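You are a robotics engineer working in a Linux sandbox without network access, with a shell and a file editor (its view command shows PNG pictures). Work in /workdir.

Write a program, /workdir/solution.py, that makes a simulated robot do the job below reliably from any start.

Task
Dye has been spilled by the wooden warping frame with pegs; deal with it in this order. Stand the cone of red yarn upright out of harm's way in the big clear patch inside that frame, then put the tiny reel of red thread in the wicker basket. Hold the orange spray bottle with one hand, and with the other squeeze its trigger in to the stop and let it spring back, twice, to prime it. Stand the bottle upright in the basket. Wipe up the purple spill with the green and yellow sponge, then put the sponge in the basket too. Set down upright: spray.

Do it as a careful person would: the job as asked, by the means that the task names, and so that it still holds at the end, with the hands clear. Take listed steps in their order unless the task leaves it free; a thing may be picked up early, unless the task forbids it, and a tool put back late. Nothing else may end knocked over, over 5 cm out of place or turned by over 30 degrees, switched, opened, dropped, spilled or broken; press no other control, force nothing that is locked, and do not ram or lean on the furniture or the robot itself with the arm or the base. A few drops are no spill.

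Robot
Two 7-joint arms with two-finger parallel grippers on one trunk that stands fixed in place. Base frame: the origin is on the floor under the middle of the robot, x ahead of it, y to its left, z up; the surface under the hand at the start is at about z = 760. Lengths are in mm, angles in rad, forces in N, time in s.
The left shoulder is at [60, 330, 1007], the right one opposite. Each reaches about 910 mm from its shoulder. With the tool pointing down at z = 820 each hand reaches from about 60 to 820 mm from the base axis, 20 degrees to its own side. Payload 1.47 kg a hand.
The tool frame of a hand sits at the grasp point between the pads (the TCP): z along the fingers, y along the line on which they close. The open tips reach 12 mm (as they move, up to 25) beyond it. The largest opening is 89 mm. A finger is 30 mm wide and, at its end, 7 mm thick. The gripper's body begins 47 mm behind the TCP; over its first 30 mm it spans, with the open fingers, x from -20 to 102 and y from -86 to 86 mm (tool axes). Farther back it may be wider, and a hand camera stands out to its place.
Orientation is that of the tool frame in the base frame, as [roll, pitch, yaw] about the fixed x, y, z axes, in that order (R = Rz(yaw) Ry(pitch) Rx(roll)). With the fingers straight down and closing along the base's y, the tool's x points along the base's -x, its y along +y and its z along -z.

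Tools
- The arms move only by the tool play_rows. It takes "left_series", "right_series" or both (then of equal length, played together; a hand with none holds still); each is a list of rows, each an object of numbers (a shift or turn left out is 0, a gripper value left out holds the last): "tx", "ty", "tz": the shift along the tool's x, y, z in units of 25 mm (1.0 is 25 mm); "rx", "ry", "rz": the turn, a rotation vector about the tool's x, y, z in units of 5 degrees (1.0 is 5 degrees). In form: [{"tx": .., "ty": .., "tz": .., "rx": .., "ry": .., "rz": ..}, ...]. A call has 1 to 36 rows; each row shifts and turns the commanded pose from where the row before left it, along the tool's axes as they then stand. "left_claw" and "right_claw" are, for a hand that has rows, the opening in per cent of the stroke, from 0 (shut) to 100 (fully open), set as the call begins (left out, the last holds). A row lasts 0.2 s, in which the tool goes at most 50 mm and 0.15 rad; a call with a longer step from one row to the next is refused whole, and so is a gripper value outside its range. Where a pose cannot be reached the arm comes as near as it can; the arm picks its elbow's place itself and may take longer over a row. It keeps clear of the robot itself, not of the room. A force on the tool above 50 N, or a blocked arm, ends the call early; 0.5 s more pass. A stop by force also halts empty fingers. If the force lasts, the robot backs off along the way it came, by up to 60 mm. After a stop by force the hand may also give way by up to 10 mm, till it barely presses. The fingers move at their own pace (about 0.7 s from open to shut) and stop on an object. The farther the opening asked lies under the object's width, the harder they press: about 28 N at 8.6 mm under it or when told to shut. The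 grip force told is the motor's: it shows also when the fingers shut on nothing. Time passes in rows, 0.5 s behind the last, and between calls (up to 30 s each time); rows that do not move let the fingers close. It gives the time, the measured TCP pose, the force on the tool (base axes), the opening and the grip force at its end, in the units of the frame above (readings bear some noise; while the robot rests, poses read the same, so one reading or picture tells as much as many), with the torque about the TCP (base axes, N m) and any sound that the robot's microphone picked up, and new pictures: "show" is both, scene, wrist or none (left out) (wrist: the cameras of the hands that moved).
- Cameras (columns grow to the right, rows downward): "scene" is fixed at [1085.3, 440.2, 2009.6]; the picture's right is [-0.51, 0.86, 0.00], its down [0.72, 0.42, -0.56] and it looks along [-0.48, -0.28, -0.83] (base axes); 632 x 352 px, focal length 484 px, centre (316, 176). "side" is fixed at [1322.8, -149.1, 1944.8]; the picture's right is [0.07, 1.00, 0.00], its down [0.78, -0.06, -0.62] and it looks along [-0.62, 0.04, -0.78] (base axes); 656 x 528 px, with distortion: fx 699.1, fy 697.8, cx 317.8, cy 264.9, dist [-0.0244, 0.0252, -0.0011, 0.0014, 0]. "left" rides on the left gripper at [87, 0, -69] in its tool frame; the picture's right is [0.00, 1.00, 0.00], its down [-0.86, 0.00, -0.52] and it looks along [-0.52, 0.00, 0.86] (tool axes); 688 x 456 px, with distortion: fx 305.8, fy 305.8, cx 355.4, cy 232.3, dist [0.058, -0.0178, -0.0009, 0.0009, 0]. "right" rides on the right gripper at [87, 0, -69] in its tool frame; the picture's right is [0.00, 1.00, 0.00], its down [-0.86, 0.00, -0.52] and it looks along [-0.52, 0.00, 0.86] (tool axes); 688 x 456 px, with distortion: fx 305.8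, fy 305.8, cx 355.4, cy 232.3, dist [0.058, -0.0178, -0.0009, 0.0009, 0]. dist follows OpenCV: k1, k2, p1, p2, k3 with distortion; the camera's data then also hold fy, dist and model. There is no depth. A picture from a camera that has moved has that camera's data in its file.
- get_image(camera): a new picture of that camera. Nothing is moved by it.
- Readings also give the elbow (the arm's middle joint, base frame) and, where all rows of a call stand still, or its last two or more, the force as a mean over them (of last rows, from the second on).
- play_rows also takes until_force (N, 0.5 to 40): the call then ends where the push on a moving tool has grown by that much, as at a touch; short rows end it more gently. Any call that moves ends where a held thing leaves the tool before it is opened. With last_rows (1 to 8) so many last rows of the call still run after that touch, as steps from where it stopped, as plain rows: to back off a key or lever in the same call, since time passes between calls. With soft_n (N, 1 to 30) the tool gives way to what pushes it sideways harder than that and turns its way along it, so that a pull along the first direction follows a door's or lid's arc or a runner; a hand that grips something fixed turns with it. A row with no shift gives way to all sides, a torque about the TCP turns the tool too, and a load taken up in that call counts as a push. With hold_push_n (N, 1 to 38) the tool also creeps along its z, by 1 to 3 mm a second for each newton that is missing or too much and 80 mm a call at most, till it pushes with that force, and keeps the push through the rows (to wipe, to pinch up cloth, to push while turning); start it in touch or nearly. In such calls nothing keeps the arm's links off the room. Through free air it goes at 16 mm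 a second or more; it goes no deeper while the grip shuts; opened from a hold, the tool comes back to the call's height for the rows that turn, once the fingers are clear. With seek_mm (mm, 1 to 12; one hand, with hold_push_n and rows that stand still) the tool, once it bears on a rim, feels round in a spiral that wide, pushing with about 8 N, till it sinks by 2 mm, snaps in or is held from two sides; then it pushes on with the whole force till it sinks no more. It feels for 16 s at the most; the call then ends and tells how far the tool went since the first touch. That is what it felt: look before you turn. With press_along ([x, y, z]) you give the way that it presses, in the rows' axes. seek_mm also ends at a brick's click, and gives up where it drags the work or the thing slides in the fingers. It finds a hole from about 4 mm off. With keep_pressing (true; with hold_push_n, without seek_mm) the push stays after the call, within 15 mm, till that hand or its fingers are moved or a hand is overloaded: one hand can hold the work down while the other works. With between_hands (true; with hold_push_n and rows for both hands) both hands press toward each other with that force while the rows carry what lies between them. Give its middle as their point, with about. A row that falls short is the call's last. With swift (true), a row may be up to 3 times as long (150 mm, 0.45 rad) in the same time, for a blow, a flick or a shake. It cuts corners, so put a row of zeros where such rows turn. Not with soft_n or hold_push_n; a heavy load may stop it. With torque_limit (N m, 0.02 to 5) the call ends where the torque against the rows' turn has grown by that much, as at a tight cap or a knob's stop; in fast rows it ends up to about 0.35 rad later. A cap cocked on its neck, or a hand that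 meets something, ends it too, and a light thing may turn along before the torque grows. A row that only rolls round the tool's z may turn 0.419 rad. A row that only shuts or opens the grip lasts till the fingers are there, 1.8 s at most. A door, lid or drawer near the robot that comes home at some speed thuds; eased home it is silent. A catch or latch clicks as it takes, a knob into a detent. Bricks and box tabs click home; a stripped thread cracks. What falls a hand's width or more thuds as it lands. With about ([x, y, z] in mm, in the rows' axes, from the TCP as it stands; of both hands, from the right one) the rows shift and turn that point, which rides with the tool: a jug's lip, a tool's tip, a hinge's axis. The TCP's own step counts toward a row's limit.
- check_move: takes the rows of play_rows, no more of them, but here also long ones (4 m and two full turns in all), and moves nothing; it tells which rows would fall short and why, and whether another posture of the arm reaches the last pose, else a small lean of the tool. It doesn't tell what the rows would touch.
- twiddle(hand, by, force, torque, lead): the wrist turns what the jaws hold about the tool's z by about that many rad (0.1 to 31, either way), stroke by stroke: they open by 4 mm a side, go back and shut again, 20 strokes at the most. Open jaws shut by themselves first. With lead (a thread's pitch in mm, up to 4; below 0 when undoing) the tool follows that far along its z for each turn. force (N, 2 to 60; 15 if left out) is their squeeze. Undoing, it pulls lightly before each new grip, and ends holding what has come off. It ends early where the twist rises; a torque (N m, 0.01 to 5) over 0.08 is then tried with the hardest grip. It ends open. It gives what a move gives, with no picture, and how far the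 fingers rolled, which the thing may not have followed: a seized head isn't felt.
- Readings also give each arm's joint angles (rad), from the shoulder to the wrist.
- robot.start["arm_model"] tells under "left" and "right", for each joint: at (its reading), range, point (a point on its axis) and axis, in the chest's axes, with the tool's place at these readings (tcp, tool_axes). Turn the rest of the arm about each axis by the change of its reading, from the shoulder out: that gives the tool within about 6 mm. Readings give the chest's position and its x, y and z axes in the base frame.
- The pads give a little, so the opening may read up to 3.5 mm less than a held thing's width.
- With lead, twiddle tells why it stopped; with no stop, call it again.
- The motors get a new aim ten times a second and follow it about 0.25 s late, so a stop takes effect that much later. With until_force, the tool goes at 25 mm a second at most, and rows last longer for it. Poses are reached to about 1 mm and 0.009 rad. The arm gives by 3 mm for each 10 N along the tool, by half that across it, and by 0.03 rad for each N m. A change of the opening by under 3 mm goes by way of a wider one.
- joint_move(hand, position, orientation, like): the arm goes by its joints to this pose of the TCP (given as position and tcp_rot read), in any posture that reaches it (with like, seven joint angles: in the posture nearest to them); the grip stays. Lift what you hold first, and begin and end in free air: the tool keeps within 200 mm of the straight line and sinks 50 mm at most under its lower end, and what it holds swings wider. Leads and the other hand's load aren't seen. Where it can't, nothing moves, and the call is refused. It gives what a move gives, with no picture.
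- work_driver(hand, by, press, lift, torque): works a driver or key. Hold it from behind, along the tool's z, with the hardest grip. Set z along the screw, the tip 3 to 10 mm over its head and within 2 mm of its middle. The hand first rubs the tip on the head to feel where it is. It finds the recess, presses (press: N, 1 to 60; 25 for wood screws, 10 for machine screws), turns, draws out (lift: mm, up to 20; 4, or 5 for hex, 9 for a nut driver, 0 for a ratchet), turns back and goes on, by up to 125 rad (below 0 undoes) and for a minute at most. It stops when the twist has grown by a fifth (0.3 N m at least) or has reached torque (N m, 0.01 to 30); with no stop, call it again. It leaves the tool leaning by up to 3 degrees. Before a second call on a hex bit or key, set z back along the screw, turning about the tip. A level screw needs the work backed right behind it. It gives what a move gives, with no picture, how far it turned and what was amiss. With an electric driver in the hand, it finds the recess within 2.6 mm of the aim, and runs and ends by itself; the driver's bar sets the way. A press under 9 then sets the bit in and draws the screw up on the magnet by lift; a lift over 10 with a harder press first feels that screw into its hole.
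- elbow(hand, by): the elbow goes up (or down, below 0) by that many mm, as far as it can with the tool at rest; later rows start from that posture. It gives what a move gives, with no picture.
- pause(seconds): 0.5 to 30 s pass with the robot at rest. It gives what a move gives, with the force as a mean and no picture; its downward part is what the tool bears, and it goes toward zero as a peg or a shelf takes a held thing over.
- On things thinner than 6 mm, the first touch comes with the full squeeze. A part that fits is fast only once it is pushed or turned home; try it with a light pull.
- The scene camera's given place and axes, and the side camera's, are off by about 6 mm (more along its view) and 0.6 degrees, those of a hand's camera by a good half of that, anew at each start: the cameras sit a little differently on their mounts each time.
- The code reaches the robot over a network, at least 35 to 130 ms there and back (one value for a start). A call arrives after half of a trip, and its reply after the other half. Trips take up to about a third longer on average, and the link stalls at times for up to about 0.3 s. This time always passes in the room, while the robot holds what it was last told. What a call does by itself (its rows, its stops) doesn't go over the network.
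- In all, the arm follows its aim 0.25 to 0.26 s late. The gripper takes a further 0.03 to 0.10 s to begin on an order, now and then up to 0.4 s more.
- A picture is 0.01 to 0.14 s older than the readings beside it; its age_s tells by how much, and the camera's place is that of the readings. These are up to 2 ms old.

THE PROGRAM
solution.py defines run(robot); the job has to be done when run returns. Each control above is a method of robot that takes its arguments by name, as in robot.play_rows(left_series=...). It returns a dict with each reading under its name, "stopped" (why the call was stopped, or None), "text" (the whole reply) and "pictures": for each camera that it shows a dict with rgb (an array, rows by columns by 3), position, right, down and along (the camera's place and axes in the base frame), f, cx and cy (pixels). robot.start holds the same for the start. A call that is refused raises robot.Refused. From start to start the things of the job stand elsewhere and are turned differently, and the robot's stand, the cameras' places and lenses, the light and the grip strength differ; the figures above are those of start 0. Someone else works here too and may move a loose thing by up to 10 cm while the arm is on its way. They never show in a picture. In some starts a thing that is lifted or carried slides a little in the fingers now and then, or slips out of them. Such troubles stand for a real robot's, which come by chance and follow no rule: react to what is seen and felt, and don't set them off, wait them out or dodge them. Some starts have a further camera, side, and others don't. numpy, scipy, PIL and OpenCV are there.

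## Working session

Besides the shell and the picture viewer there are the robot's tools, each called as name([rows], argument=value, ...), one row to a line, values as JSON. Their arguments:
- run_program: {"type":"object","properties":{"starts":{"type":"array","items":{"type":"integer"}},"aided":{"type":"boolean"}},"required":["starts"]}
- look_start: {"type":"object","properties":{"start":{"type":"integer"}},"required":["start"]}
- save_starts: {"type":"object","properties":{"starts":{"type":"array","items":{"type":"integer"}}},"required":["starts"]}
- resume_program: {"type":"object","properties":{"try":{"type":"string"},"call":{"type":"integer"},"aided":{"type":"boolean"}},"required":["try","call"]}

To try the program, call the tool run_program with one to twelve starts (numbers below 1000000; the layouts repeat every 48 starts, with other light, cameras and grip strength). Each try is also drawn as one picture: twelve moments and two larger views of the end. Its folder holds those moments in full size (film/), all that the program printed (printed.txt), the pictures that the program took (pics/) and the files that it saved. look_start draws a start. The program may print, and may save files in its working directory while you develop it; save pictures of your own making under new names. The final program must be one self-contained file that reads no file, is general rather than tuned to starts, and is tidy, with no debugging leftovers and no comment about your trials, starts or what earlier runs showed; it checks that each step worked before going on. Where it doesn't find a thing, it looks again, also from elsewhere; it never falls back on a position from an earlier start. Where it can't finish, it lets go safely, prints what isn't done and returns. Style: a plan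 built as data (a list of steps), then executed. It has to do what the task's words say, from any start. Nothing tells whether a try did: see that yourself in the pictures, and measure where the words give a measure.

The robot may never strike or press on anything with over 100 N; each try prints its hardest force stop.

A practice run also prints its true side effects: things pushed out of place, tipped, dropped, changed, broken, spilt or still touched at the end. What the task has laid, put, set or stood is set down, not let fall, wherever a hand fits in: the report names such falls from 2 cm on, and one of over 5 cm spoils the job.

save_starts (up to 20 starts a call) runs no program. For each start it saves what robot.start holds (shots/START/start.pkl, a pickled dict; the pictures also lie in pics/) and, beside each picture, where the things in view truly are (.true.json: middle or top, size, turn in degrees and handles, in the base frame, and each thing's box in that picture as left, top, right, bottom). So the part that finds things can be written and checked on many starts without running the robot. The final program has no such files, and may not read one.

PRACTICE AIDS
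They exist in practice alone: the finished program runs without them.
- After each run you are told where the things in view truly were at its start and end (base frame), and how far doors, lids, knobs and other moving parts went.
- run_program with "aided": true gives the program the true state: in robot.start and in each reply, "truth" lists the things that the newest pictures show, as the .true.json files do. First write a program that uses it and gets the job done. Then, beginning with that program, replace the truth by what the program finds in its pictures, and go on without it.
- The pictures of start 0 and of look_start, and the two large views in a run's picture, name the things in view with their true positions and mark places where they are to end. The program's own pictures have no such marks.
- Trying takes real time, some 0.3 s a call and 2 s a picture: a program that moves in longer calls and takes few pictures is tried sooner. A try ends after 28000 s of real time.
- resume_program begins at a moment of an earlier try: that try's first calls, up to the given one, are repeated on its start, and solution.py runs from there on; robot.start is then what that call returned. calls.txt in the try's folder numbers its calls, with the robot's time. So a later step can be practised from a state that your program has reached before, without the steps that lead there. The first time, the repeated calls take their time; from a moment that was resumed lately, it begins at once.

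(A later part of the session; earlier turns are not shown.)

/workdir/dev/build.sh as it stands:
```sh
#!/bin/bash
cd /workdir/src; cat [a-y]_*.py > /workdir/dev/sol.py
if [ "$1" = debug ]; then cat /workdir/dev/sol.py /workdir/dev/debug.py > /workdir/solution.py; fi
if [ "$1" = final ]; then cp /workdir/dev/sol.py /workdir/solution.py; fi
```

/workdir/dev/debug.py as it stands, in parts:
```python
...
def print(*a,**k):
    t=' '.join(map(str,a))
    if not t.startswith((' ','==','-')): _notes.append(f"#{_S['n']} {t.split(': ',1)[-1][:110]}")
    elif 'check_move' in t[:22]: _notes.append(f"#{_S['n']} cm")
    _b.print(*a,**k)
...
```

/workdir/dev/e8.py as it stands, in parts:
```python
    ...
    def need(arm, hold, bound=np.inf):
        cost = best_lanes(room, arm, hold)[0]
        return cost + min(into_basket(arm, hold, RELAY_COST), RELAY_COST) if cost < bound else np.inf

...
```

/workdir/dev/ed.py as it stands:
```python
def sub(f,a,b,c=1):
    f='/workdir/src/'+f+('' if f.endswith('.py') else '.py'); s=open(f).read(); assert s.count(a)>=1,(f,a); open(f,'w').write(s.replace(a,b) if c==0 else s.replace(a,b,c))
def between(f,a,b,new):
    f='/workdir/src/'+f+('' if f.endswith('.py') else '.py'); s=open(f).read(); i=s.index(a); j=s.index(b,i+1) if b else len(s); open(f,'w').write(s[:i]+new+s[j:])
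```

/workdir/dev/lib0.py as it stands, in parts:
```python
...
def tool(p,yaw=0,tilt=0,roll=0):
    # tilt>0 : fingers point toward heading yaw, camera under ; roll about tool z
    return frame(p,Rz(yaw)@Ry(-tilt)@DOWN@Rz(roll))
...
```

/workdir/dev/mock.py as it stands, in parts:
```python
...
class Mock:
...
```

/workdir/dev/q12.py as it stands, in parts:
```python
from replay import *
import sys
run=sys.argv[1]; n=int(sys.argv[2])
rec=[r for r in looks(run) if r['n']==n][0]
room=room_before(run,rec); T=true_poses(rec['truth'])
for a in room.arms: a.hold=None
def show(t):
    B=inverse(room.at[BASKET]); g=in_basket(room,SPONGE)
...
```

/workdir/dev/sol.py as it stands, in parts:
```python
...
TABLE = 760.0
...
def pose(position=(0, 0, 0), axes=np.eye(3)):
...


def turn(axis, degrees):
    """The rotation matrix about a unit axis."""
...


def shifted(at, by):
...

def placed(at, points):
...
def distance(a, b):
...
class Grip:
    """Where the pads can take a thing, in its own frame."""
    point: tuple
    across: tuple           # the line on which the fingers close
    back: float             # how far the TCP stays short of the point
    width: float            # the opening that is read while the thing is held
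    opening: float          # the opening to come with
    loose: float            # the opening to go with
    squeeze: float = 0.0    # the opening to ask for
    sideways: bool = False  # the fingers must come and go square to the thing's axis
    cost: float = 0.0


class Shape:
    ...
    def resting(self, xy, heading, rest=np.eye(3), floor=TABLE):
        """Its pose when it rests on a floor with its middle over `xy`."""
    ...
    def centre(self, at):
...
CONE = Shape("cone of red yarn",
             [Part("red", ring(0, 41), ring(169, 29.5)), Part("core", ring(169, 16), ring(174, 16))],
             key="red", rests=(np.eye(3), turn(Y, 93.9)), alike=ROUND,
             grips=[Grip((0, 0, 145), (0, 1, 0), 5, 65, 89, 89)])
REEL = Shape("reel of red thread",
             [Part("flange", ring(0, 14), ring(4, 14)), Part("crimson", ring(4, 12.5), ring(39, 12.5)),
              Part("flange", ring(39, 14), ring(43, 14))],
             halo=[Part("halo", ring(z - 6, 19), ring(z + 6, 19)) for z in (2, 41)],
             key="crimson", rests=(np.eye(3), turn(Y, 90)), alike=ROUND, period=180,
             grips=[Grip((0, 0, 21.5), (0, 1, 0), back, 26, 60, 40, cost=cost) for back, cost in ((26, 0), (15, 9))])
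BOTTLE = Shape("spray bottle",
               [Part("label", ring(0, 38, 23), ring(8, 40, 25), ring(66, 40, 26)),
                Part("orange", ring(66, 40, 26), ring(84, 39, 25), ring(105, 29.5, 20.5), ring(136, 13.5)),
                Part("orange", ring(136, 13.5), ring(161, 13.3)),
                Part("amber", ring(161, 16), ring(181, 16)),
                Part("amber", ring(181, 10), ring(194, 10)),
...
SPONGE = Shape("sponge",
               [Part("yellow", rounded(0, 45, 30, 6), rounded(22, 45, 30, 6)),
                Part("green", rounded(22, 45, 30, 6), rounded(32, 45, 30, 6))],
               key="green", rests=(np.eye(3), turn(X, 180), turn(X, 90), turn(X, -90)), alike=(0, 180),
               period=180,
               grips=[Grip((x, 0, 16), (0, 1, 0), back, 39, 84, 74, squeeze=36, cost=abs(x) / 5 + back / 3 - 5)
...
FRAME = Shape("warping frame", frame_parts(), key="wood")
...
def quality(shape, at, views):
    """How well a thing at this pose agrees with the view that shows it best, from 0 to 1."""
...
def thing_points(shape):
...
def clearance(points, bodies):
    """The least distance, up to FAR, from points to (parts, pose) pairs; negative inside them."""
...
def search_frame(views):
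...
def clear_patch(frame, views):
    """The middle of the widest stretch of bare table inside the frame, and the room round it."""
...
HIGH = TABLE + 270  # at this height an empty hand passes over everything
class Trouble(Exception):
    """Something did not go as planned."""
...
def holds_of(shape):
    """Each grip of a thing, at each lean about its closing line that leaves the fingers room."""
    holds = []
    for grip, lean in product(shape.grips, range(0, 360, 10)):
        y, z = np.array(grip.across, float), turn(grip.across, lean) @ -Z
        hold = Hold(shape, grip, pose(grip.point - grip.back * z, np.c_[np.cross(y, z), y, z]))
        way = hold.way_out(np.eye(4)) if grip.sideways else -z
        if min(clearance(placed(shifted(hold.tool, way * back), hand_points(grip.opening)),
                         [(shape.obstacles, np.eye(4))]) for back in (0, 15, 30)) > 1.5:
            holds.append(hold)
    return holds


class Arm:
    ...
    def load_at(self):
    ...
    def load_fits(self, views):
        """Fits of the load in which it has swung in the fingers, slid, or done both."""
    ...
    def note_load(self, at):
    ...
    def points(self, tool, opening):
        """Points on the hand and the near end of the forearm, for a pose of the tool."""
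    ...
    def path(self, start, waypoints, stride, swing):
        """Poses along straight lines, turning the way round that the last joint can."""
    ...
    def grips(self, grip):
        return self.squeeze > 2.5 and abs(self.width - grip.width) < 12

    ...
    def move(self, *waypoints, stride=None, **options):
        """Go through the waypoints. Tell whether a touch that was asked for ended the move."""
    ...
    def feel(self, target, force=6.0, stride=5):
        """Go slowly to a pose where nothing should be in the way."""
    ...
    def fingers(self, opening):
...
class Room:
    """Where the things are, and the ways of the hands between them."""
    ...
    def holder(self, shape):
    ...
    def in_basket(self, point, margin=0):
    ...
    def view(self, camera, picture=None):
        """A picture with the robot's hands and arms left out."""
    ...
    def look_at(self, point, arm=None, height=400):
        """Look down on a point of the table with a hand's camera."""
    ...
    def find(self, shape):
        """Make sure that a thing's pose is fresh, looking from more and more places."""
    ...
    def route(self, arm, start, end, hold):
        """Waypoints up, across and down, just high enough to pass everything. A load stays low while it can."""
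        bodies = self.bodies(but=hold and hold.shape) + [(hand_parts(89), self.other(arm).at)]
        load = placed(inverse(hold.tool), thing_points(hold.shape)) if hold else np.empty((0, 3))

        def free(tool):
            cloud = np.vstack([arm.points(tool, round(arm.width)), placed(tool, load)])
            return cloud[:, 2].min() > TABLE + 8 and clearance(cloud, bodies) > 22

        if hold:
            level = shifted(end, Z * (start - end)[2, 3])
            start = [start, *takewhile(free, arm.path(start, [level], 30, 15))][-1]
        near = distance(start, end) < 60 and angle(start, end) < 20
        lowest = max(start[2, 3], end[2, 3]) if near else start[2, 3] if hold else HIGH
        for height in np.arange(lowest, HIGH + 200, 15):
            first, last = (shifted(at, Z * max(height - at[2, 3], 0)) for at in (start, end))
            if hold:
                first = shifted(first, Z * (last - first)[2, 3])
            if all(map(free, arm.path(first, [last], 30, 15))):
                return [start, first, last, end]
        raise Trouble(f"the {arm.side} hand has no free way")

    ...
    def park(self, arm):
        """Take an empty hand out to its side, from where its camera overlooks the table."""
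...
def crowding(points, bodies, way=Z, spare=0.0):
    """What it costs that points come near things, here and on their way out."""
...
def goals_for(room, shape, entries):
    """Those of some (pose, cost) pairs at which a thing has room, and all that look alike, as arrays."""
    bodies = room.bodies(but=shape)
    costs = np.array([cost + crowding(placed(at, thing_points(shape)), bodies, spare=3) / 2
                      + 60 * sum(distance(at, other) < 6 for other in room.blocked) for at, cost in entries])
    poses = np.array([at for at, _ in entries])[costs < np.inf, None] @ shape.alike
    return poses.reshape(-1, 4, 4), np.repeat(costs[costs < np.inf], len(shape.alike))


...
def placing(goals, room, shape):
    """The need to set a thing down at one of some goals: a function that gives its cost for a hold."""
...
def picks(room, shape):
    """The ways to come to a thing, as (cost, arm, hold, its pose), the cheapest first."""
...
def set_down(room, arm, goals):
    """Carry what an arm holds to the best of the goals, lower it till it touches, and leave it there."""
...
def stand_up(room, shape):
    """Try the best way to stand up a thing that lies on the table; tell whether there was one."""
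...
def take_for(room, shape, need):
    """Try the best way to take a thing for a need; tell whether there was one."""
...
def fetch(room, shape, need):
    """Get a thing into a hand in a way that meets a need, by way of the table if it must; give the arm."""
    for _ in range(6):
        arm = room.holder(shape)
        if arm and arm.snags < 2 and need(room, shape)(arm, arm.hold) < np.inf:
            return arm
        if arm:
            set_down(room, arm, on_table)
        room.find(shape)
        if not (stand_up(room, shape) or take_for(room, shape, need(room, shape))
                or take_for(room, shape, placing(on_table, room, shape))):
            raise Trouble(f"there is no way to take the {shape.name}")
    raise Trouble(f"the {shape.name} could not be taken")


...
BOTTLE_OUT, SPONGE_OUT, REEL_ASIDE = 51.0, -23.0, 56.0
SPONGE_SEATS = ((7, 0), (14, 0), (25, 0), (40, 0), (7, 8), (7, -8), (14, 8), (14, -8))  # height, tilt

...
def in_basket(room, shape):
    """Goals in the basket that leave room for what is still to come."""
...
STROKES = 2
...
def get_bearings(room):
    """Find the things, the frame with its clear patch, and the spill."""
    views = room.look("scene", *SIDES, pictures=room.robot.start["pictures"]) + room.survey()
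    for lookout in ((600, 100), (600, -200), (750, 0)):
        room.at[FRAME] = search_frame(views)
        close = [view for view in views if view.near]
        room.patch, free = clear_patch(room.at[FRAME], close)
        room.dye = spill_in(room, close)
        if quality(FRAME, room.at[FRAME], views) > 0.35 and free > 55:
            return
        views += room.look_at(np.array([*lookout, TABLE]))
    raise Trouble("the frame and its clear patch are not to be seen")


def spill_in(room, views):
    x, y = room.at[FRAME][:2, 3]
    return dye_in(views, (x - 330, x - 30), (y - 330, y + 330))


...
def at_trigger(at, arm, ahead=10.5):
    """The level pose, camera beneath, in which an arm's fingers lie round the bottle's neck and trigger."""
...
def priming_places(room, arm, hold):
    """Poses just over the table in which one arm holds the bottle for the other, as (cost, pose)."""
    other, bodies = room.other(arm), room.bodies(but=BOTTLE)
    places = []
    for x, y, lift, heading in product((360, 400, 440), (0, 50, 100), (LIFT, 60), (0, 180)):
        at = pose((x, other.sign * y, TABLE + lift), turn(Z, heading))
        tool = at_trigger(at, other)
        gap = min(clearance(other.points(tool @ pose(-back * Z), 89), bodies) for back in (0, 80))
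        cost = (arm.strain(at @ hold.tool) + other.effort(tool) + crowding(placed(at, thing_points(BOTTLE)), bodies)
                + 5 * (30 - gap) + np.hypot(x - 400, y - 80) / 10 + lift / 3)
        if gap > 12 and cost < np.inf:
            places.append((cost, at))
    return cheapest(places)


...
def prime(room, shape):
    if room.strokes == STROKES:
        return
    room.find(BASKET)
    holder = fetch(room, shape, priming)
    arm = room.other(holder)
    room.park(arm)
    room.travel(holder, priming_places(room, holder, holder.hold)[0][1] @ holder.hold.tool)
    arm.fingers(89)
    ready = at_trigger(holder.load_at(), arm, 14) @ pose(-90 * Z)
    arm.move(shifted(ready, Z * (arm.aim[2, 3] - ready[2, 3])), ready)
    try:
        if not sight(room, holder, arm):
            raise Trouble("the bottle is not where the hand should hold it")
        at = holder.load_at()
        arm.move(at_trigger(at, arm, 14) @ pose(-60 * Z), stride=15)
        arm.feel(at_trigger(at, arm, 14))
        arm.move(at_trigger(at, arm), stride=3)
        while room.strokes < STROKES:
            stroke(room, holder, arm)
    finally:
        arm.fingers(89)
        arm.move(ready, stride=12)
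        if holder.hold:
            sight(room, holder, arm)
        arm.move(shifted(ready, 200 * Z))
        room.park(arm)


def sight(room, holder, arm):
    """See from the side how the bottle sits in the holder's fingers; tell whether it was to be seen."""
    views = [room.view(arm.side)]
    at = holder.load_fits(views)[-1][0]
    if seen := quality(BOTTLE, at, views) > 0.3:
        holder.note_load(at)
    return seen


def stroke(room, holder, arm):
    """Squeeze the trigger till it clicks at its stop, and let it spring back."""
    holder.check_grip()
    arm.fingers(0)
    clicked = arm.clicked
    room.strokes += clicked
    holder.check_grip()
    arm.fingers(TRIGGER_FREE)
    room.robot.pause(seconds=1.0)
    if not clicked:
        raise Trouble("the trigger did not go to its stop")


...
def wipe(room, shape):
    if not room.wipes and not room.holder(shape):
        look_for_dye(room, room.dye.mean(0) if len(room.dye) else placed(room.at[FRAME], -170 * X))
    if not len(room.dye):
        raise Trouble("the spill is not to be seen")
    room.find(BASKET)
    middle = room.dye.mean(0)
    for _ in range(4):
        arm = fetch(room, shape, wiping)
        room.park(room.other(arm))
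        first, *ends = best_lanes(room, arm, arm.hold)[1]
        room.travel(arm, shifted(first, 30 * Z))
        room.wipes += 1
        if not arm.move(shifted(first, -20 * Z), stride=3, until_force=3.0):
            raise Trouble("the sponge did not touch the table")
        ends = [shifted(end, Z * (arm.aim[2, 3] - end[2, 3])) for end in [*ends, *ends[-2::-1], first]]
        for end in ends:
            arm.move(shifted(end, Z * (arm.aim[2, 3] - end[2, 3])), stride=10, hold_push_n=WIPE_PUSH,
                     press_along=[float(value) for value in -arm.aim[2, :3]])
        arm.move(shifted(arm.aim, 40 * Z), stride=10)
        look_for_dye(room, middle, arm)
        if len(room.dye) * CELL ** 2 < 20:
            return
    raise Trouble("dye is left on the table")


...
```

```bash
cd /workdir/dev; python3 - <<'E'
from ed import *
# --- reel grips
sub('b_shapes','''    sideways: bool = False  # the fingers must come and go square to the thing's axis
''','''    sideways: bool = False  # the fingers must come and go square to the thing's axis
    along: tuple = (0, 0, -1)         # where the fingers point, before they lean about the closing line
    leans: tuple = range(0, 360, 10)
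''')
sub('b_shapes','''             grips=[Grip((0, 0, 21.5), (0, 1, 0), back, 26, 60, 40, cost=cost) for back, cost in ((26, 0), (15, 9))])''',
'''             grips=[Grip((0, 0, 32), (0, 1, 0), 15, 26, 60, 40, leans=range(-40, 41, 10))]
             + [Grip((0, 0, 21.5), (0, 1, 0), 16.5 + abs(lean - 90) / 5, 26, opening, 40, leans=(lean, -lean), cost=cost)
                for lean in range(50, 131, 10) for opening, cost in ((60, 5), (42, 40))]
             + [Grip((0, aside, 21.5), (0, 0, end), back, 42, 68, 56, along=(1, 0, 0), leans=(0,), cost=25 + abs(aside))
                for aside in (0, -7, 7) for end in (1, -1) for back in (15, 22)])''')
sub('f_arm','''    for grip, lean in product(shape.grips, range(0, 360, 10)):
        y, z = np.array(grip.across, float), turn(grip.across, lean) @ -Z
''','''    for grip, lean in [(grip, lean) for grip in shape.grips for lean in grip.leans]:
        y, z = np.array(grip.across, float), turn(grip.across, lean) @ grip.along
''')
sub('f_arm','abs(self.width - grip.width) < 12','abs(self.width - grip.width) < grip.width / 4')
# --- route
sub('g_room','''        def free(tool):
            cloud = np.vstack([arm.points(tool, round(arm.width)), placed(tool, load)])
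            return cloud[:, 2].min() > TABLE + 8 and clearance(cloud, bodies) > 22
''','''        def free(tool, gap=22):
            cloud = np.vstack([arm.points(tool, round(arm.width)), placed(tool, load)])
            return cloud[:, 2].min() > TABLE + 8 and clearance(cloud, bodies) > gap
''')
sub('g_room','''        for height in np.arange(lowest, HIGH + 200, 15):''','''        for gap, height in product((22, 10, 0), np.arange(lowest, max(lowest + 1, HIGH + 200), 15)):''')
sub('g_room','''            if all(map(free, arm.path(first, [last], 30, 15))):''','''            if all(free(tool, gap) for tool in arm.path(first, [last], 30, 15)):''')
# --- sponge gives
sub('h_carry','''    bodies = room.bodies(but=shape)
    costs = np.array([cost + crowding(placed(at, thing_points(shape)), bodies, spare=3) / 2
                      + 60 * sum(distance(at, other) < 6 for other in room.blocked) for at, cost in entries])
''','''    def tightness(points):
        cost = crowding(points, bodies, spare=3) / 2
        return 80 + 2 * crowding(points, bodies, spare=13) if cost == np.inf and shape is SPONGE else cost

    bodies = room.bodies(but=shape)
    costs = np.array([cost + tightness(placed(at, thing_points(shape)))
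                      + 60 * sum(distance(at, other) < 6 for other in room.blocked) for at, cost in entries])
''')
sub('h_carry','''    """Those of some (pose, cost) pairs at which a thing has room, and all that look alike, as arrays."""
''','''    """Those of some (pose, cost) pairs at which a thing has room, and all that look alike, as arrays.

    The sponge is soft, so at a price it may be squeezed in.
    """
''')
sub('i_steps','''SPONGE_SEATS = ((7, 0), (14, 0), (25, 0), (40, 0), (7, 8), (7, -8), (14, 8), (14, -8))  # height, tilt''',
'''SPONGE_SEATS = ((7, 0), (14, 0), (25, 0), (40, 0), *product((7, 14), (8, -8)), *product((14,), (20, -20)))  # height, tilt''')
between('h_carry','''    for _ in range(6):
        arm = room.holder(shape)''','''    raise Trouble(f"the {shape.name} could not be taken")''','''    for _ in range(4):
        if not room.holder(shape):
            room.find(shape)
            if not (stand_up(room, shape) or take_for(room, shape, need(room, shape))
                    or take_for(room, shape, placing(on_table, room, shape))):
                raise Trouble(f"there is no way to take the {shape.name}")
        if arm := room.holder(shape):
            if arm.snags < 2 and need(room, shape)(arm, arm.hold) < np.inf:
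                return arm
            set_down(room, arm, on_table)
''')
# --- bearings
between('i_steps','''    for lookout in ((600, 100)''','''def spill_in''','''    room.at[FRAME] = search_frame(views)
    for lookout in ((120, 60, 0), (120, -100, 0), (220, 0, 0)):
        views += room.look_at(placed(room.at[FRAME], np.array(lookout)))
        room.at[FRAME] = search_frame(views)
        close = [view for view in views if view.near]
        room.patch, free = clear_patch(room.at[FRAME], close)
        room.dye = spill_in(room, close)
        if quality(FRAME, room.at[FRAME], views) > 0.35 and free > 60:
            return
    raise Trouble("the frame and its clear patch are not to be seen")


''')
# --- priming
sub('i_steps','for back in (0, 80))','for back in (0, 90, 170))')
between('i_steps','''    ready = at_trigger(holder''','''def stroke(room''','''    ready = at_trigger(holder.load_at(), arm, 14) @ pose(-90 * Z)
    aside = ready @ pose(-80 * Z)
    arm.move(shifted(aside, Z * (arm.aim[2, 3] - aside[2, 3])), aside, ready)
    seen = sight(room, holder, arm)
    slide = placed(seen, holder.hold.tool[:3, 3]) - holder.at[:3, 3]
    camera_error = slide - np.clip(slide, -4, 4)  # a longer slide would have been felt
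    holder.note_load(at := shifted(seen, -camera_error))
    try:
        arm.move(at_trigger(at, arm, 14) @ pose(-60 * Z), stride=15)
        arm.feel(at_trigger(at, arm, 14))
        arm.move(at_trigger(at, arm), stride=3)
        while room.strokes < STROKES:
            stroke(room, holder, arm)
    except Trouble:
        holder.snags = 2
        raise
    finally:
        arm.fingers(89)
        arm.move(ready, stride=12)
        if holder.hold:
            holder.note_load(shifted(sight(room, holder, arm), -camera_error))
        arm.move(aside, shifted(aside, 170 * Z))
        room.park(arm)


def sight(room, holder, arm):
    """Where the bottle seems to sit in the holder's fingers, seen from the side."""
    views = [room.view(arm.side)]
    at = holder.load_fits(views)[-1][0]
    return at if quality(BOTTLE, at, views) > 0.3 else holder.load_at()


''')
E
bash build.sh debug; python3 q12.py 022_start26 177
cat > t8.py <<'E'
# can a reel that has rolled against something be picked?
import sys; sys.argv=sys.argv[:1]+['0','0']
from mock import *
rng=np.random.default_rng(0); import collections; C=collections.Counter()
for n in range(0,48,2):
    m=Mock(n); room=Room(m); m.room=room; room.at=dict(m.T); room.at[CONE]=pose(placed(m.T[FRAME],np.array([124,92,0.])))
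    for k in range(6):
        at=REEL.resting(np.array([rng.uniform(280,m.T[FRAME][0,3]-80),rng.uniform(-300,150)]),rng.uniform(0,180),REEL.rests[1])
        B=room.bodies(but=REEL); pts=thing_points(REEL)
        if clearance(placed(at,pts),B)<2 or room.in_basket(REEL.centre(at)): continue
        d=at[:3,1]*np.sign(at[:3,1]@(1,.5,0))
        for s in range(300):
            if clearance(placed(at,pts),B)<0.5: break
            at=shifted(at,d)
        else: continue
        if rng.random()<.5:  # swung round to lie along the obstacle
            c=[REEL.resting(REEL.centre(at)+d*e,h,REEL.rests[1]) for e in range(15,-1,-1) for h in range(0,180,5)]
            at=next((a for a in c if clearance(placed(a,pts),B)>=0),at)
        room.at[REEL]=at; hit=min((s for s in room.at if s is not REEL),key=lambda s:clearance(placed(at,pts),[(s.obstacles,room.at[s])])).name
        p=picks(room,REEL); C[hit,bool(p)]+=1
        print(n,hit,REEL.centre(at).round(),round(np.degrees(np.arctan2(at[1,2],at[0,2]))),len(p),p and (round(p[0][0]),p[0][2].grip.across,p[0][2].grip.opening))
print(C)
E
python3 t8.py | tail -50
```

```text
est 1320 {'spray ': ([-31.0, 26.0], 39), 'reel o': ([-36.0, -33.0], -135)}
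    66 [(210, 'l', 15, 25, 0, [17.0, -17.0, 37.0]), (211, 'l', 0, 25, 20, [23.0, -23.0, 28.0]), (211, 'l', 0, 25, 30, [25.0, -25.0, 37.0]), (213, 'l', 0, 25, 0, [20.0, -20.0, 28.0]), (213, 'l', 15, 25, 10, [20.0, -20.0, 28.0])]
true 4002 {'spray ': ([31.0, 38.0], -45), 'reel o': ([-33.0, 37.0], -36)}
    79 [(91, 'l', 0, 25, 0, [-14.0, -20.0, 28.0]), (91, 'l', 15, 25, 0, [-12.0, -17.0, 37.0]), (94, 'l', 15, 25, -10, [-17.0, -17.0, 37.0]), (97, 'l', -15, 25, 0, [-18.0, -18.0, 22.0]), (97, 'l', 0, 25, 20, [-20.0, -20.0, 28.0])]
22 warping frame [540. -38. 774.] 85 4 (90, (0, 0, -1), 68)
22 warping frame [542. -88. 774.] 90 8 (98, (0, 0, -1), 68)
24 warping frame [ 581. -114.  774.] 134 0 []
24 warping frame [589.  68. 774.] 76 0 []
24 warping frame [581. -30. 774.] 136 0 []
24 warping frame [575. 212. 774.] 20 0 []
24 wicker basket [425. 152. 774.] 0 0 []
26 warping frame [ 542. -142.  774.] 90 8 (98, (0, 0, -1), 68)
26 warping frame [ 532. -183.  774.] 128 0 []
26 warping frame [530.  48. 774.] 146 0 []
26 warping frame [ 520. -281.  774.] 71 8 (95, (0, 1, 0), 42)
28 sponge [416. -30. 774.] 23 12 (51, (0, 0, 1), 68)
30 warping frame [592.  69. 774.] 90 8 (90, (0, 0, -1), 68)
30 warping frame [592.  35. 774.] 90 8 (98, (0, 0, -1), 68)
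30 warping frame [ 588. -125.  774.] 71 0 []
30 warping frame [ 587. -214.  774.] 106 0 []
32 warping frame [ 634. -221.  774.] 43 0 []
32 warping frame [ 641. -255.  774.] 90 0 []
32 warping frame [ 638. -259.  774.] 0 0 []
34 warping frame [ 618. -317.  774.] 63 0 []
34 warping frame [ 631. -123.  774.] 153 0 []
34 warping frame [611. 198. 774.] 136 0 []
34 warping frame [634. -34. 774.] 32 0 []
36 wicker basket [314. 220. 774.] 115 0 []
36 warping frame [ 637. -196.  774.] 106 0 []
36 warping frame [629. 170. 774.] 103 1 (111, (0, 0, 1), 68)
38 warping frame [ 542. -128.  774.] 90 2 (112, (0, 0, 1), 68)
38 warping frame [ 537. -201.  774.] 104 0 []
38 wicker basket [365. 211. 774.] 20 0 []
38 warping frame [533.  90. 774.] 125 0 []
38 warping frame [542. -78. 774.] 90 2 (93, (0, 0, -1), 68)
38 warping frame [542. 163. 774.] 90 8 (90, (0, 0, -1), 68)
40 warping frame [590.   7. 774.] 96 0 []
40 warping frame [ 589. -257.  774.] 85 0 []
40 warping frame [591. 156. 774.] 90 0 []
42 warping frame [ 592. -242.  774.] 91 3 (120, (0, 0, -1), 68)
42 warping frame [ 591. -225.  774.] 90 5 (116, (0, 0, 1), 68)
42 wicker basket [329.  98. 774.] 10 0 []
42 warping frame [ 587. -282.  774.] 65 0 []
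42 warping frame [585. -64. 774.] 115 0 []
44 warping frame [586. -61. 774.] 112 0 []
44 warping frame [ 589. -132.  774.] 98 0 []
44 warping frame [588. -97. 774.] 102 0 []
44 wicker basket [385. 113. 774.] 15 0 []
46 warping frame [536. 153. 774.] 109 0 []
46 warping frame [534. -81. 774.] 45 0 []
46 warping frame [542.  49. 774.] 90 5 (90, (0, 0, -1), 68)
46 sponge [314.  22. 774.] 20 11 (39, (0, 0, -1), 68)
46 warping frame [541. 106. 774.] 90 5 (98, (0, 0, -1), 68)
Counter({('warping frame', False): 47, ('warping frame', True): 26, ('wicker basket', False): 14, ('sponge', True): 7, ('spray bottle', True): 2, ('sponge', False): 2, ('spray bottle', False): 1})
```

```bash
cd /workdir/src; wc -l *.py; cat a_head.py b_shapes.py c_vision.py
```

```text
   77 a_head.py
  170 b_shapes.py
  202 c_vision.py
   69 d_body.py
  102 e_find.py
  217 f_arm.py
  211 g_room.py
  309 h_carry.py
  255 i_steps.py
   73 j_plan.py
 1685 total
"""Deal with a dye spill beside a warping frame, with two arms.

The job is the list PLAN at the end of this file. Things are found by fitting their shapes to the
colours in the scene and hand pictures. Grips and paths are chosen by their clearance to those
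shapes. Every step is repeated until the pictures and readings show that it has worked.

Lengths are in mm and angles in degrees. A pose is a 4 x 4 matrix in the base frame.
"""
from contextlib import suppress
from copy import copy
from dataclasses import dataclass
from functools import lru_cache, partial, reduce
from itertools import islice, product, takewhile

import cv2
import numpy as np
from scipy.spatial import ConvexHull
from scipy.spatial.transform import Rotation

TABLE = 760.0
CELL = 2.0  # the spacing of grids
X, Y, Z = np.eye(3)
SIDES = {"left": 1, "right": -1}


# ---------------------------------------------------------------------------------------- geometry

def pose(position=(0, 0, 0), axes=np.eye(3)):
    matrix = np.eye(4)
    matrix[:3, :3], matrix[:3, 3] = axes, position
    return matrix


def turn(axis, degrees):
    """The rotation matrix about a unit axis."""
    return cv2.Rodrigues(np.radians(degrees) * np.asarray(axis, float))[0]


def shifted(at, by):
    return pose(at[:3, 3] + by, at[:3, :3])


def placed(at, points):
    return points @ at[:3, :3].T + at[:3, 3]


def inverse(at):
    return pose(-at[:3, :3].T @ at[:3, 3], at[:3, :3].T)


def unit(vector):
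    return np.asarray(vector, float) / max(np.linalg.norm(vector), 1e-9)


def distance(a, b):
    return float(np.linalg.norm(a[:3, 3] - b[:3, 3]))


def angle(a, b):
    """The angle between the orientations of two poses."""
    return float(np.degrees(np.arccos(np.clip((np.sum(a[:3, :3] * b[:3, :3]) - 1) / 2, -1, 1))))


def slant(direction):
    """The angle between a unit direction and straight up."""
    return float(np.degrees(np.arccos(np.clip(direction[2], -1, 1))))


def wrapped(degrees):
    return (degrees + 180) % 360 - 180


def tool_pose(position, heading, tilt):
    """A hand with its camera toward `heading` and its fingers tilted toward there as well."""
    return pose(position, turn(Z, heading) @ turn(Y, -tilt) @ np.diag([1.0, -1.0, -1.0]))


# ------------------------------------------------------------------------------------------ shapes

def ring(z, radius, depth=None, at=(0, 0), count=16):
    around = np.linspace(0, 2 * np.pi, count, endpoint=False)
    return np.c_[at[0] + radius * np.cos(around), at[1] + (depth or radius) * np.sin(around),
                 np.full(count, z)]


def box(xs, ys, zs):
    return np.array(list(product(xs, ys, zs)), float)


def slab(outline, half_width):
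    """An outline of (x, z) points, widened along y."""
    return np.array([(x, y, z) for x, z in outline for y in (-half_width, half_width)], float)


def rounded(z, half_x, half_y, radius):
    """The twelve points round a rectangle with rounded corners."""
    around = np.radians([90 * corner + step for corner in range(4) for step in (0, 45, 90)])
    signs = np.repeat([(1, 1), (-1, 1), (-1, -1), (1, -1)], 3, axis=0)
    flat = signs * (half_x - radius, half_y - radius) + radius * np.c_[np.cos(around), np.sin(around)]
    return np.c_[flat, np.full(12, z)]


class Part:
    """A convex piece of one colour."""

    def __init__(self, colour, *points):
        self.colour = colour
        self.corners = np.vstack(points)
        self.middle = (self.corners.min(0) + self.corners.max(0)) / 2
        self.half = (self.corners.max(0) - self.corners.min(0)) / 2
        self.hull = ConvexHull(self.corners)
        bounds = [np.c_[side * np.eye(3), -side * self.middle - self.half] for side in (1, -1)]
        self.planes = np.unique(np.vstack([self.hull.equations, *bounds]).round(3), axis=0)

    def may_hide(self, points, eye):
        """Whether no face has both the eye and all the points before it."""
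        before = self.planes[:, :3] @ np.vstack([eye, points]).T + self.planes[:, 3:]
        return not ((before[:, 0] > 0) & (before[:, 1:].min(1) > -6)).any()

    def surface(self, spacing):
        """Points spread over the faces, about `spacing` apart, the corners among them."""
        points = [self.corners]
        for a, b, c in self.corners[self.hull.simplices]:
            steps = int(2 * max(map(np.linalg.norm, (a - b, b - c, c - a))) / spacing) + 1
            u, v = np.nonzero(np.add.outer(np.arange(steps + 1), np.arange(steps + 1)) <= steps)
            points.append(a + np.outer(u, b - a) / steps + np.outer(v, c - a) / steps)
        points = np.vstack(points)
        return points[np.unique(np.round(points / spacing), axis=0, return_index=True)[1]]


@dataclass(frozen=True)
class Grip:
    """Where the pads can take a thing, in its own frame."""
    point: tuple
    across: tuple           # the line on which the fingers close
    back: float             # how far the TCP stays short of the point
    width: float            # the opening that is read while the thing is held
    opening: float          # the opening to come with
    loose: float            # the opening to go with
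    squeeze: float = 0.0    # the opening to ask for
    sideways: bool = False  # the fingers must come and go square to the thing's axis
    along: tuple = (0, 0, -1)         # where the fingers point, before they lean about the closing line
    leans: tuple = range(0, 360, 10)
    cost: float = 0.0


class Shape:
    """A kind of thing. Its frame has its origin under its middle, with z up when it stands."""

    def __init__(self, name, parts, key, rests=(np.eye(3),), alike=(0,), period=360, grips=(), halo=()):
        self.name, self.parts, self.grips = name, parts, grips
        self.halo = halo      # where it should have a darker surround
        self.key = key        # the colour to search for
        self.rests = rests    # the ways in which it can lie on a floor
        self.period = period  # the turn on the floor after which it looks the same
        self.alike = np.array([pose(axes=turn(Z, degrees)) for degrees in alike])  # the same, about its axis
        self.obstacles = tuple(part for part in parts if part.corners[:, 2].max() > BASKET_FLOOR)
        self.corners = np.vstack([part.corners for part in parts])
        self.middle = (self.corners.min(0) + self.corners.max(0)) / 2
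        self.radius = np.linalg.norm(self.corners - self.middle, axis=1).max()

    def resting(self, xy, heading, rest=np.eye(3), floor=TABLE):
        """Its pose when it rests on a floor with its middle over `xy`."""
        axes = turn(Z, heading) @ rest
        return pose([*(xy[:2] - (axes @ self.middle)[:2]), floor - (self.corners @ axes[2]).min()], axes)

    def spins(self, axes):
        """Whether it is round and stands on its end."""
        return len(self.alike) == len(ROUND) and abs(axes[2, 2]) > 0.99

    def leans(self, at):
        """Whether it lies in none of the ways in which it can on a floor."""
        if len(self.alike) == len(ROUND):
            return min(abs(slant(at[:3, 2]) - slant(rest[:, 2])) for rest in self.rests) > 1
        return max(at[2, :3] @ rest[2] for rest in self.rests) < np.cos(np.radians(1))

    def centre(self, at):
        return placed(at, self.middle)

    def heights(self, at):
        return placed(at, self.corners)[:, 2]


def basket_parts():
    rings = [rounded(0, 77, 77, 20), rounded(8, 72, 72, 15), rounded(89, 80, 80, 17), rounded(85, 93, 93, 28)]
    spans = [(3 * corner + a, 3 * corner + b) for corner in range(4) for a, b in ((0, 2), (2, 3))]
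    walls = [Part("wicker", *[r[np.arange(a, b + 1) % 12] for r in rings]) for a, b in spans]
    return walls + [Part("wicker", rings[0], rounded(BASKET_FLOOR, 77, 77, 20))]


def frame_parts():
    """Seen from the middle of the rail that bears the hank, with x into the frame."""
    parts = [Part("wood", box((x - 20, x + 20), (-295, 295), (0, 26))) for x in (0, FRAME_DEPTH)]
    parts.append(Part("hank", box((-23, 23), (-270, 270), (30, 76))))
    pegs = [(0, y, 76, 143) for y in (-122, 0, 122)]
    for y in (-248, 248):
        parts.append(Part("wood", box((-45, FRAME_DEPTH + 40), (y - 20, y + 20), (26, 50))))
        pegs += [(0, y, 76, 162)] + [(x, y, 50, 162) for x in (83, 170, 257, 344)]
    return parts + [Part("wood", ring(low, 8, at=(x, y), count=6), ring(high, 8, at=(x, y), count=6))
                    for x, y, low, high in pegs]


ROUND = range(0, 360, 15)
BASKET_FLOOR = 8.0
FRAME_DEPTH = 450.0
FRAME_INSIDE = ((23, FRAME_DEPTH - 20), (-228, 228))

CONE = Shape("cone of red yarn",
             [Part("red", ring(0, 41), ring(169, 29.5)), Part("core", ring(169, 16), ring(174, 16))],
             key="red", rests=(np.eye(3), turn(Y, 93.9)), alike=ROUND,
             grips=[Grip((0, 0, 145), (0, 1, 0), 5, 65, 89, 89)])
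REEL = Shape("reel of red thread",
             [Part("flange", ring(0, 14), ring(4, 14)), Part("crimson", ring(4, 12.5), ring(39, 12.5)),
              Part("flange", ring(39, 14), ring(43, 14))],
             halo=[Part("halo", ring(z - 6, 19), ring(z + 6, 19)) for z in (2, 41)],
             key="crimson", rests=(np.eye(3), turn(Y, 90)), alike=ROUND, period=180,
             grips=[Grip((0, 0, 32), (0, 1, 0), 15, 26, 60, 40, leans=range(-40, 41, 10))]
             + [Grip((0, 0, 21.5), (0, 1, 0), 16.5 + abs(lean - 90) / 5, 26, opening, 40, leans=(lean, -lean), cost=cost)
                for lean in range(50, 131, 10) for opening, cost in ((60, 5), (42, 40))]
             + [Grip((0, aside, 21.5), (0, 0, end), back, 42, 68, 56, along=(1, 0, 0), leans=(0,), cost=25 + abs(aside))
                for aside in (0, -7, 7) for end in (1, -1) for back in (15, 22)])
BOTTLE = Shape("spray bottle",
               [Part("label", ring(0, 38, 23), ring(8, 40, 25), ring(66, 40, 26)),
                Part("orange", ring(66, 40, 26), ring(84, 39, 25), ring(105, 29.5, 20.5), ring(136, 13.5)),
                Part("orange", ring(136, 13.5), ring(161, 13.3)),
                Part("amber", ring(161, 16), ring(181, 16)),
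                Part("amber", ring(181, 10), ring(194, 10)),
                Part("white", slab([(-34, 200), (-30, 218), (-22, 222), (45, 225), (45, 202), (10, 194),
                                    (-18, 193)], 12)),
                Part("white", slab([(-40, 184), (-34, 200), (-18, 193), (-34, 181)], 11)),
                Part("amber", box((45, 59), (-8, 8), (206, 222))),
                Part("amber", slab([(33, 200), (42, 200), (47, 174), (39, 174)], 7)),
                Part("amber", slab([(39, 174), (47, 174), (44, 155), (39, 155)], 7))],
               key="orange", rests=(np.eye(3), turn(X, 95), turn(X, -95)),
               grips=[Grip((0, 0, 208), (0, side, 0), 7, 24, 70, 55) for side in (1, -1)]
               + [Grip((0, 0, 150), (side, 0, 0), 17, 31, 45, 45, sideways=True, cost=30) for side in (1, -1)])
SPONGE = Shape("sponge",
               [Part("yellow", rounded(0, 45, 30, 6), rounded(22, 45, 30, 6)),
                Part("green", rounded(22, 45, 30, 6), rounded(32, 45, 30, 6))],
               key="green", rests=(np.eye(3), turn(X, 180), turn(X, 90), turn(X, -90)), alike=(0, 180),
               period=180,
               grips=[Grip((x, 0, 16), (0, 1, 0), back, 39, 84, 74, squeeze=36, cost=abs(x) / 5 + back / 3 - 5)
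                      for x in (-15, 0, 15) for back in (16, 25)])
BASKET = Shape("wicker basket", basket_parts(), key="wicker", period=90)
FRAME = Shape("warping frame", frame_parts(), key="wood")


# ------------------------------------------------------------------------------------------ vision

# Each colour after white balance, as (hues in degrees, saturations, least brightness), in shade and in light.
COLOURS = {
    "red": [((6.5, 17), (0.5, 1.1), 0.09)],
    "crimson": [((-16, 6.5), (0.42, 1.1), 0.09)],
    "orange": [((18, 31), (0.66, 1.1), 0.09), ((18, 36), (0.74, 1.1), 0.6)],
    "amber": [((24, 49), (0.55, 1.1), 0.09), ((33, 62), (0.24, 1.1), 0.88)],
    "wicker": [((27.5, 44), (0.25, 0.78), 0.09)],
    "wood": [((27, 46), (0.4, 1.1), 0.09)],
    "yellow": [((42, 65), (0.33, 1.1), 0.09)],
    "green": [((112, 158), (0.26, 0.8), 0.09)],
    "purple": [((-88, -28), (0.2, 1.1), 0.09)],
}
PALE = ("white", "hank", "flange", "halo")
MIXED = {"label": "orange", "core": "red"}  # partly of that colour, partly white or black


def within(values, span, soft):
    return np.clip(np.minimum(values - span[0], span[1] - values) / soft + 0.5, 0, 1)


class View:
    """A picture, straightened and white-balanced, with the camera that took it."""

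    def __init__(self, picture, near):
        self.near = near
        self.origin = np.array(picture["position"], float)
        self.axes = np.array([picture["right"], picture["down"], picture["along"]], float)
        self.focal = np.array([picture["f"], picture.get("fy", picture["f"])], float)
        self.centre = np.array([picture["cx"], picture["cy"]], float)
        rgb = picture["rgb"].astype(np.float32)
        self.size = np.array(rgb.shape[1::-1])
        self.open = np.ones(rgb.shape[:2], np.float32)
        if picture.get("dist") is not None:
            lens = np.array([[self.focal[0], 0, self.centre[0]], [0, self.focal[1], self.centre[1]], Z])
            rgb, self.open = (cv2.undistort(a, lens, np.array(picture["dist"], float)) for a in (rgb, self.open))
        rgb = cv2.GaussianBlur(rgb, (0, 0), 0.9 if near else 0.6) + 2
        logs = np.log(rgb[::4, ::4].reshape(-1, 3))
        tints = logs - logs.mean(1, keepdims=True)
        grey = (np.abs(tints).max(1) < 0.2) & (logs.mean(1) > np.log(35)) & (logs.max(1) < np.log(250))
        if grey.sum() > 200:
            rgb /= np.exp(np.median(tints[grey], axis=0))
        hue, self.saturation, self.value = cv2.split(cv2.cvtColor(rgb / 255, cv2.COLOR_RGB2HSV))
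        self.hue = (hue + 90) % 360 - 90
        self.matches, self.evidences = {}, {}

    def project(self, points):
        """Pixels and depths of points."""
        seen = (points - self.origin) @ self.axes.T
        return self.centre + self.focal * seen[..., :2] / np.maximum(seen[..., 2:], 1.0), seen[..., 2]

    def on_level(self, pixels, height):
        """Where the rays through pixels meet a level plane."""
        flat = (np.atleast_2d(pixels) - self.centre) / self.focal
        rays = np.c_[flat, np.ones(len(flat))] @ self.axes
        return self.origin + rays * ((height - self.origin[2]) / np.minimum(rays[:, 2:], -0.02))

    def sample(self, image, points):
        """An image's values at a grid of points in the room; nought where they are out of sight."""
        pixels, depth = self.project(points)
        pixels[depth < 20] = -10
        return cv2.remap(image, pixels.astype(np.float32), None, cv2.INTER_LINEAR)

    def outlines(self, parts, at):
        """The parts that lie in front of the camera with their outlines, the farthest first."""
        eye = placed(inverse(at), self.origin)
        found = []
        for part in sorted(parts, key=lambda p: -np.sum(np.maximum(np.abs(eye - p.middle) - p.half, 0) ** 2)):
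            pixels, depth = self.project(placed(at, part.corners))
            if depth.min() > 8:
                found.append((part, cv2.convexHull(pixels.astype(np.float32))[:, 0]))
        return found

    def without(self, bodies, margin):
        """This view with nothing to tell where some (parts, pose) pairs lie, or within `margin` pixels."""
        mask = np.zeros(self.open.shape, np.uint8)
        for parts, at in bodies:
            for _, outline in self.outlines(parts, at):
                cv2.fillConvexPoly(mask, outline.round().astype(np.int32), 1)
        view = copy(self)
        view.open = self.open * (1 - cv2.dilate(mask, np.ones((2 * margin + 1,) * 2, np.uint8)))
        return view

    def match(self, colour):
        """How well each pixel has a colour, from 0 to 1."""
        if colour not in self.matches:
            if colour in PALE:
                match = within(self.saturation, (-1, 0.2), 0.08) * within(self.value, (0.56, 9), 0.2)
            else:
                match = np.max([within(self.hue, hues, 3) * within(self.saturation, saturations, 0.12)
                                * within(self.value, (least, 9), 0.05)
                                for hues, saturations, least in COLOURS[MIXED.get(colour, colour)]], axis=0)
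            self.matches[colour] = match
        return self.matches[colour]

    def evidence(self, colour):
        """How much each pixel speaks for or against a part of this colour lying there."""
        if colour not in self.evidences:
            match = self.match(colour)
            other_thing = np.maximum(within(self.saturation, (0.3, 9), 0.1), self.match("white"))
            against = (1 - match) * (1 - 0.6 * other_thing)
            if colour in MIXED:
                against *= (1 - self.match("white")) * (colour != "core")
            self.evidences[colour] = (0.5 if colour in PALE else 1.0) * (-match if colour == "halo" else match - against)
        return self.evidences[colour]

    def patches(self, shape, at):
        """For each colour of a thing: the window that it covers, and its mask in that window."""
        outlines = self.outlines(shape.halo, at) + self.outlines(shape.parts, at)
        if not outlines:
            return []
        pixels = np.vstack([outline for _, outline in outlines])
        low = np.clip(pixels.min(0), 0, self.size).astype(int)
        high = np.clip(pixels.max(0) + 2, 0, self.size).astype(int)
        if (high - low < 2).any():
            return []
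        colours = sorted({part.colour for part, _ in outlines})
        labels = np.zeros((high - low)[::-1], np.uint8)
        for part, outline in outlines:
            cv2.fillConvexPoly(labels, ((outline - low) * 16).astype(np.int32),
                               colours.index(part.colour) + 1, shift=4)
        window = np.s_[low[1]:high[1], low[0]:high[0]]
        return [(colour, window, labels == index + 1) for index, colour in enumerate(colours)]

    def score(self, shape, at):
        return sum(float(self.evidence(colour)[window][mask] @ self.open[window][mask])
                   for colour, window, mask in self.patches(shape, at))

    def agreement(self, shape, at):
        """The share of a thing's pixels that look right (white counts for less), and the share in sight."""
        coloured, white = np.array([0.0, 3.0]), np.zeros(2)  # matching and all pixels
        for colour, window, mask in self.patches(shape, at):
            counts = np.array([self.match(colour)[window][mask] @ self.open[window][mask],
                               self.open[window][mask].sum()])
            if colour == "halo":
                coloured[0] -= counts[0]
            elif colour == "white":
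                white += counts / 4
            elif colour in (*COLOURS, "flange"):
                coloured += counts
        right = np.divide(*coloured)
        right = float(np.clip(np.divide(*coloured + white), right, right + 0.3))
        pixels, depth = self.project(placed(at, shape.corners))
        inside = (depth > 8) & (pixels >= 0).all(1) & (pixels < self.size - 1).all(1)
        columns, rows = pixels[inside].astype(int).T
        return right, float(self.open[rows, columns].sum()) / len(pixels)

    def blobs(self, colour, least):
        """The middles of the largest patches of a colour."""
        mask = (self.match(colour) * self.open > 0.5).astype(np.uint8)
        _, _, stats, middles = cv2.connectedComponentsWithStats(mask)
        order = np.argsort(-stats[1:, cv2.CC_STAT_AREA])[:8] + 1
        return [middles[index] for index in order if stats[index, cv2.CC_STAT_AREA] >= least]


def climb(score, count, step, finest):
    """Maximise a function of `count` offsets by a pattern search; give the offsets and the score."""
    best = np.zeros(count)
    top = score(best)
    while step >= finest:
        start = best
        for direction in np.eye(count):
            for trial in (best + step * direction, best - step * direction):
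                value = score(trial)
                if value > top:
                    best, top = trial, value
                    break
        if best is start:
            step /= 2
            continue
        while (value := score(2 * best - start)) > top:
            start, best, top = best, 2 * best - start, value
    return best, top


def fit(shape, at, views, shifts=(X, Y), turns=(Z,), pivot=None, step=8.0, finest=0.5):
    """Move a thing along and about the given axes to where it fits the views best."""
    pivot = shape.centre(at) if pivot is None else pivot
    shifts, turns = np.reshape(shifts, (-1, 3)), np.reshape(turns, (-1, 3))

    def moved(offsets):
        axes = cv2.Rodrigues(offsets[len(shifts):] @ turns / min(shape.radius, 200))[0]
        return pose(pivot - axes @ pivot + offsets[:len(shifts)] @ shifts, axes) @ at

    offsets, top = climb(lambda o: sum(view.score(shape, moved(o)) for view in views),
                         len(shifts) + len(turns), step, finest)
    return moved(offsets), top


def view_range(shape, at, views):
    """How far a thing at this pose is from the nearest camera that has it in sight."""
    return min((np.linalg.norm(view.origin - at[:3, 3]) for view in views if view.agreement(shape, at)[1] > 0.3),
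               default=np.inf)


def quality(shape, at, views):
    """How well a thing at this pose agrees with the view that shows it best, from 0 to 1."""
    return max((right * min(1.0, shown / 0.5) for right, shown in (v.agreement(shape, at) for v in views)),
               default=0.0)
```

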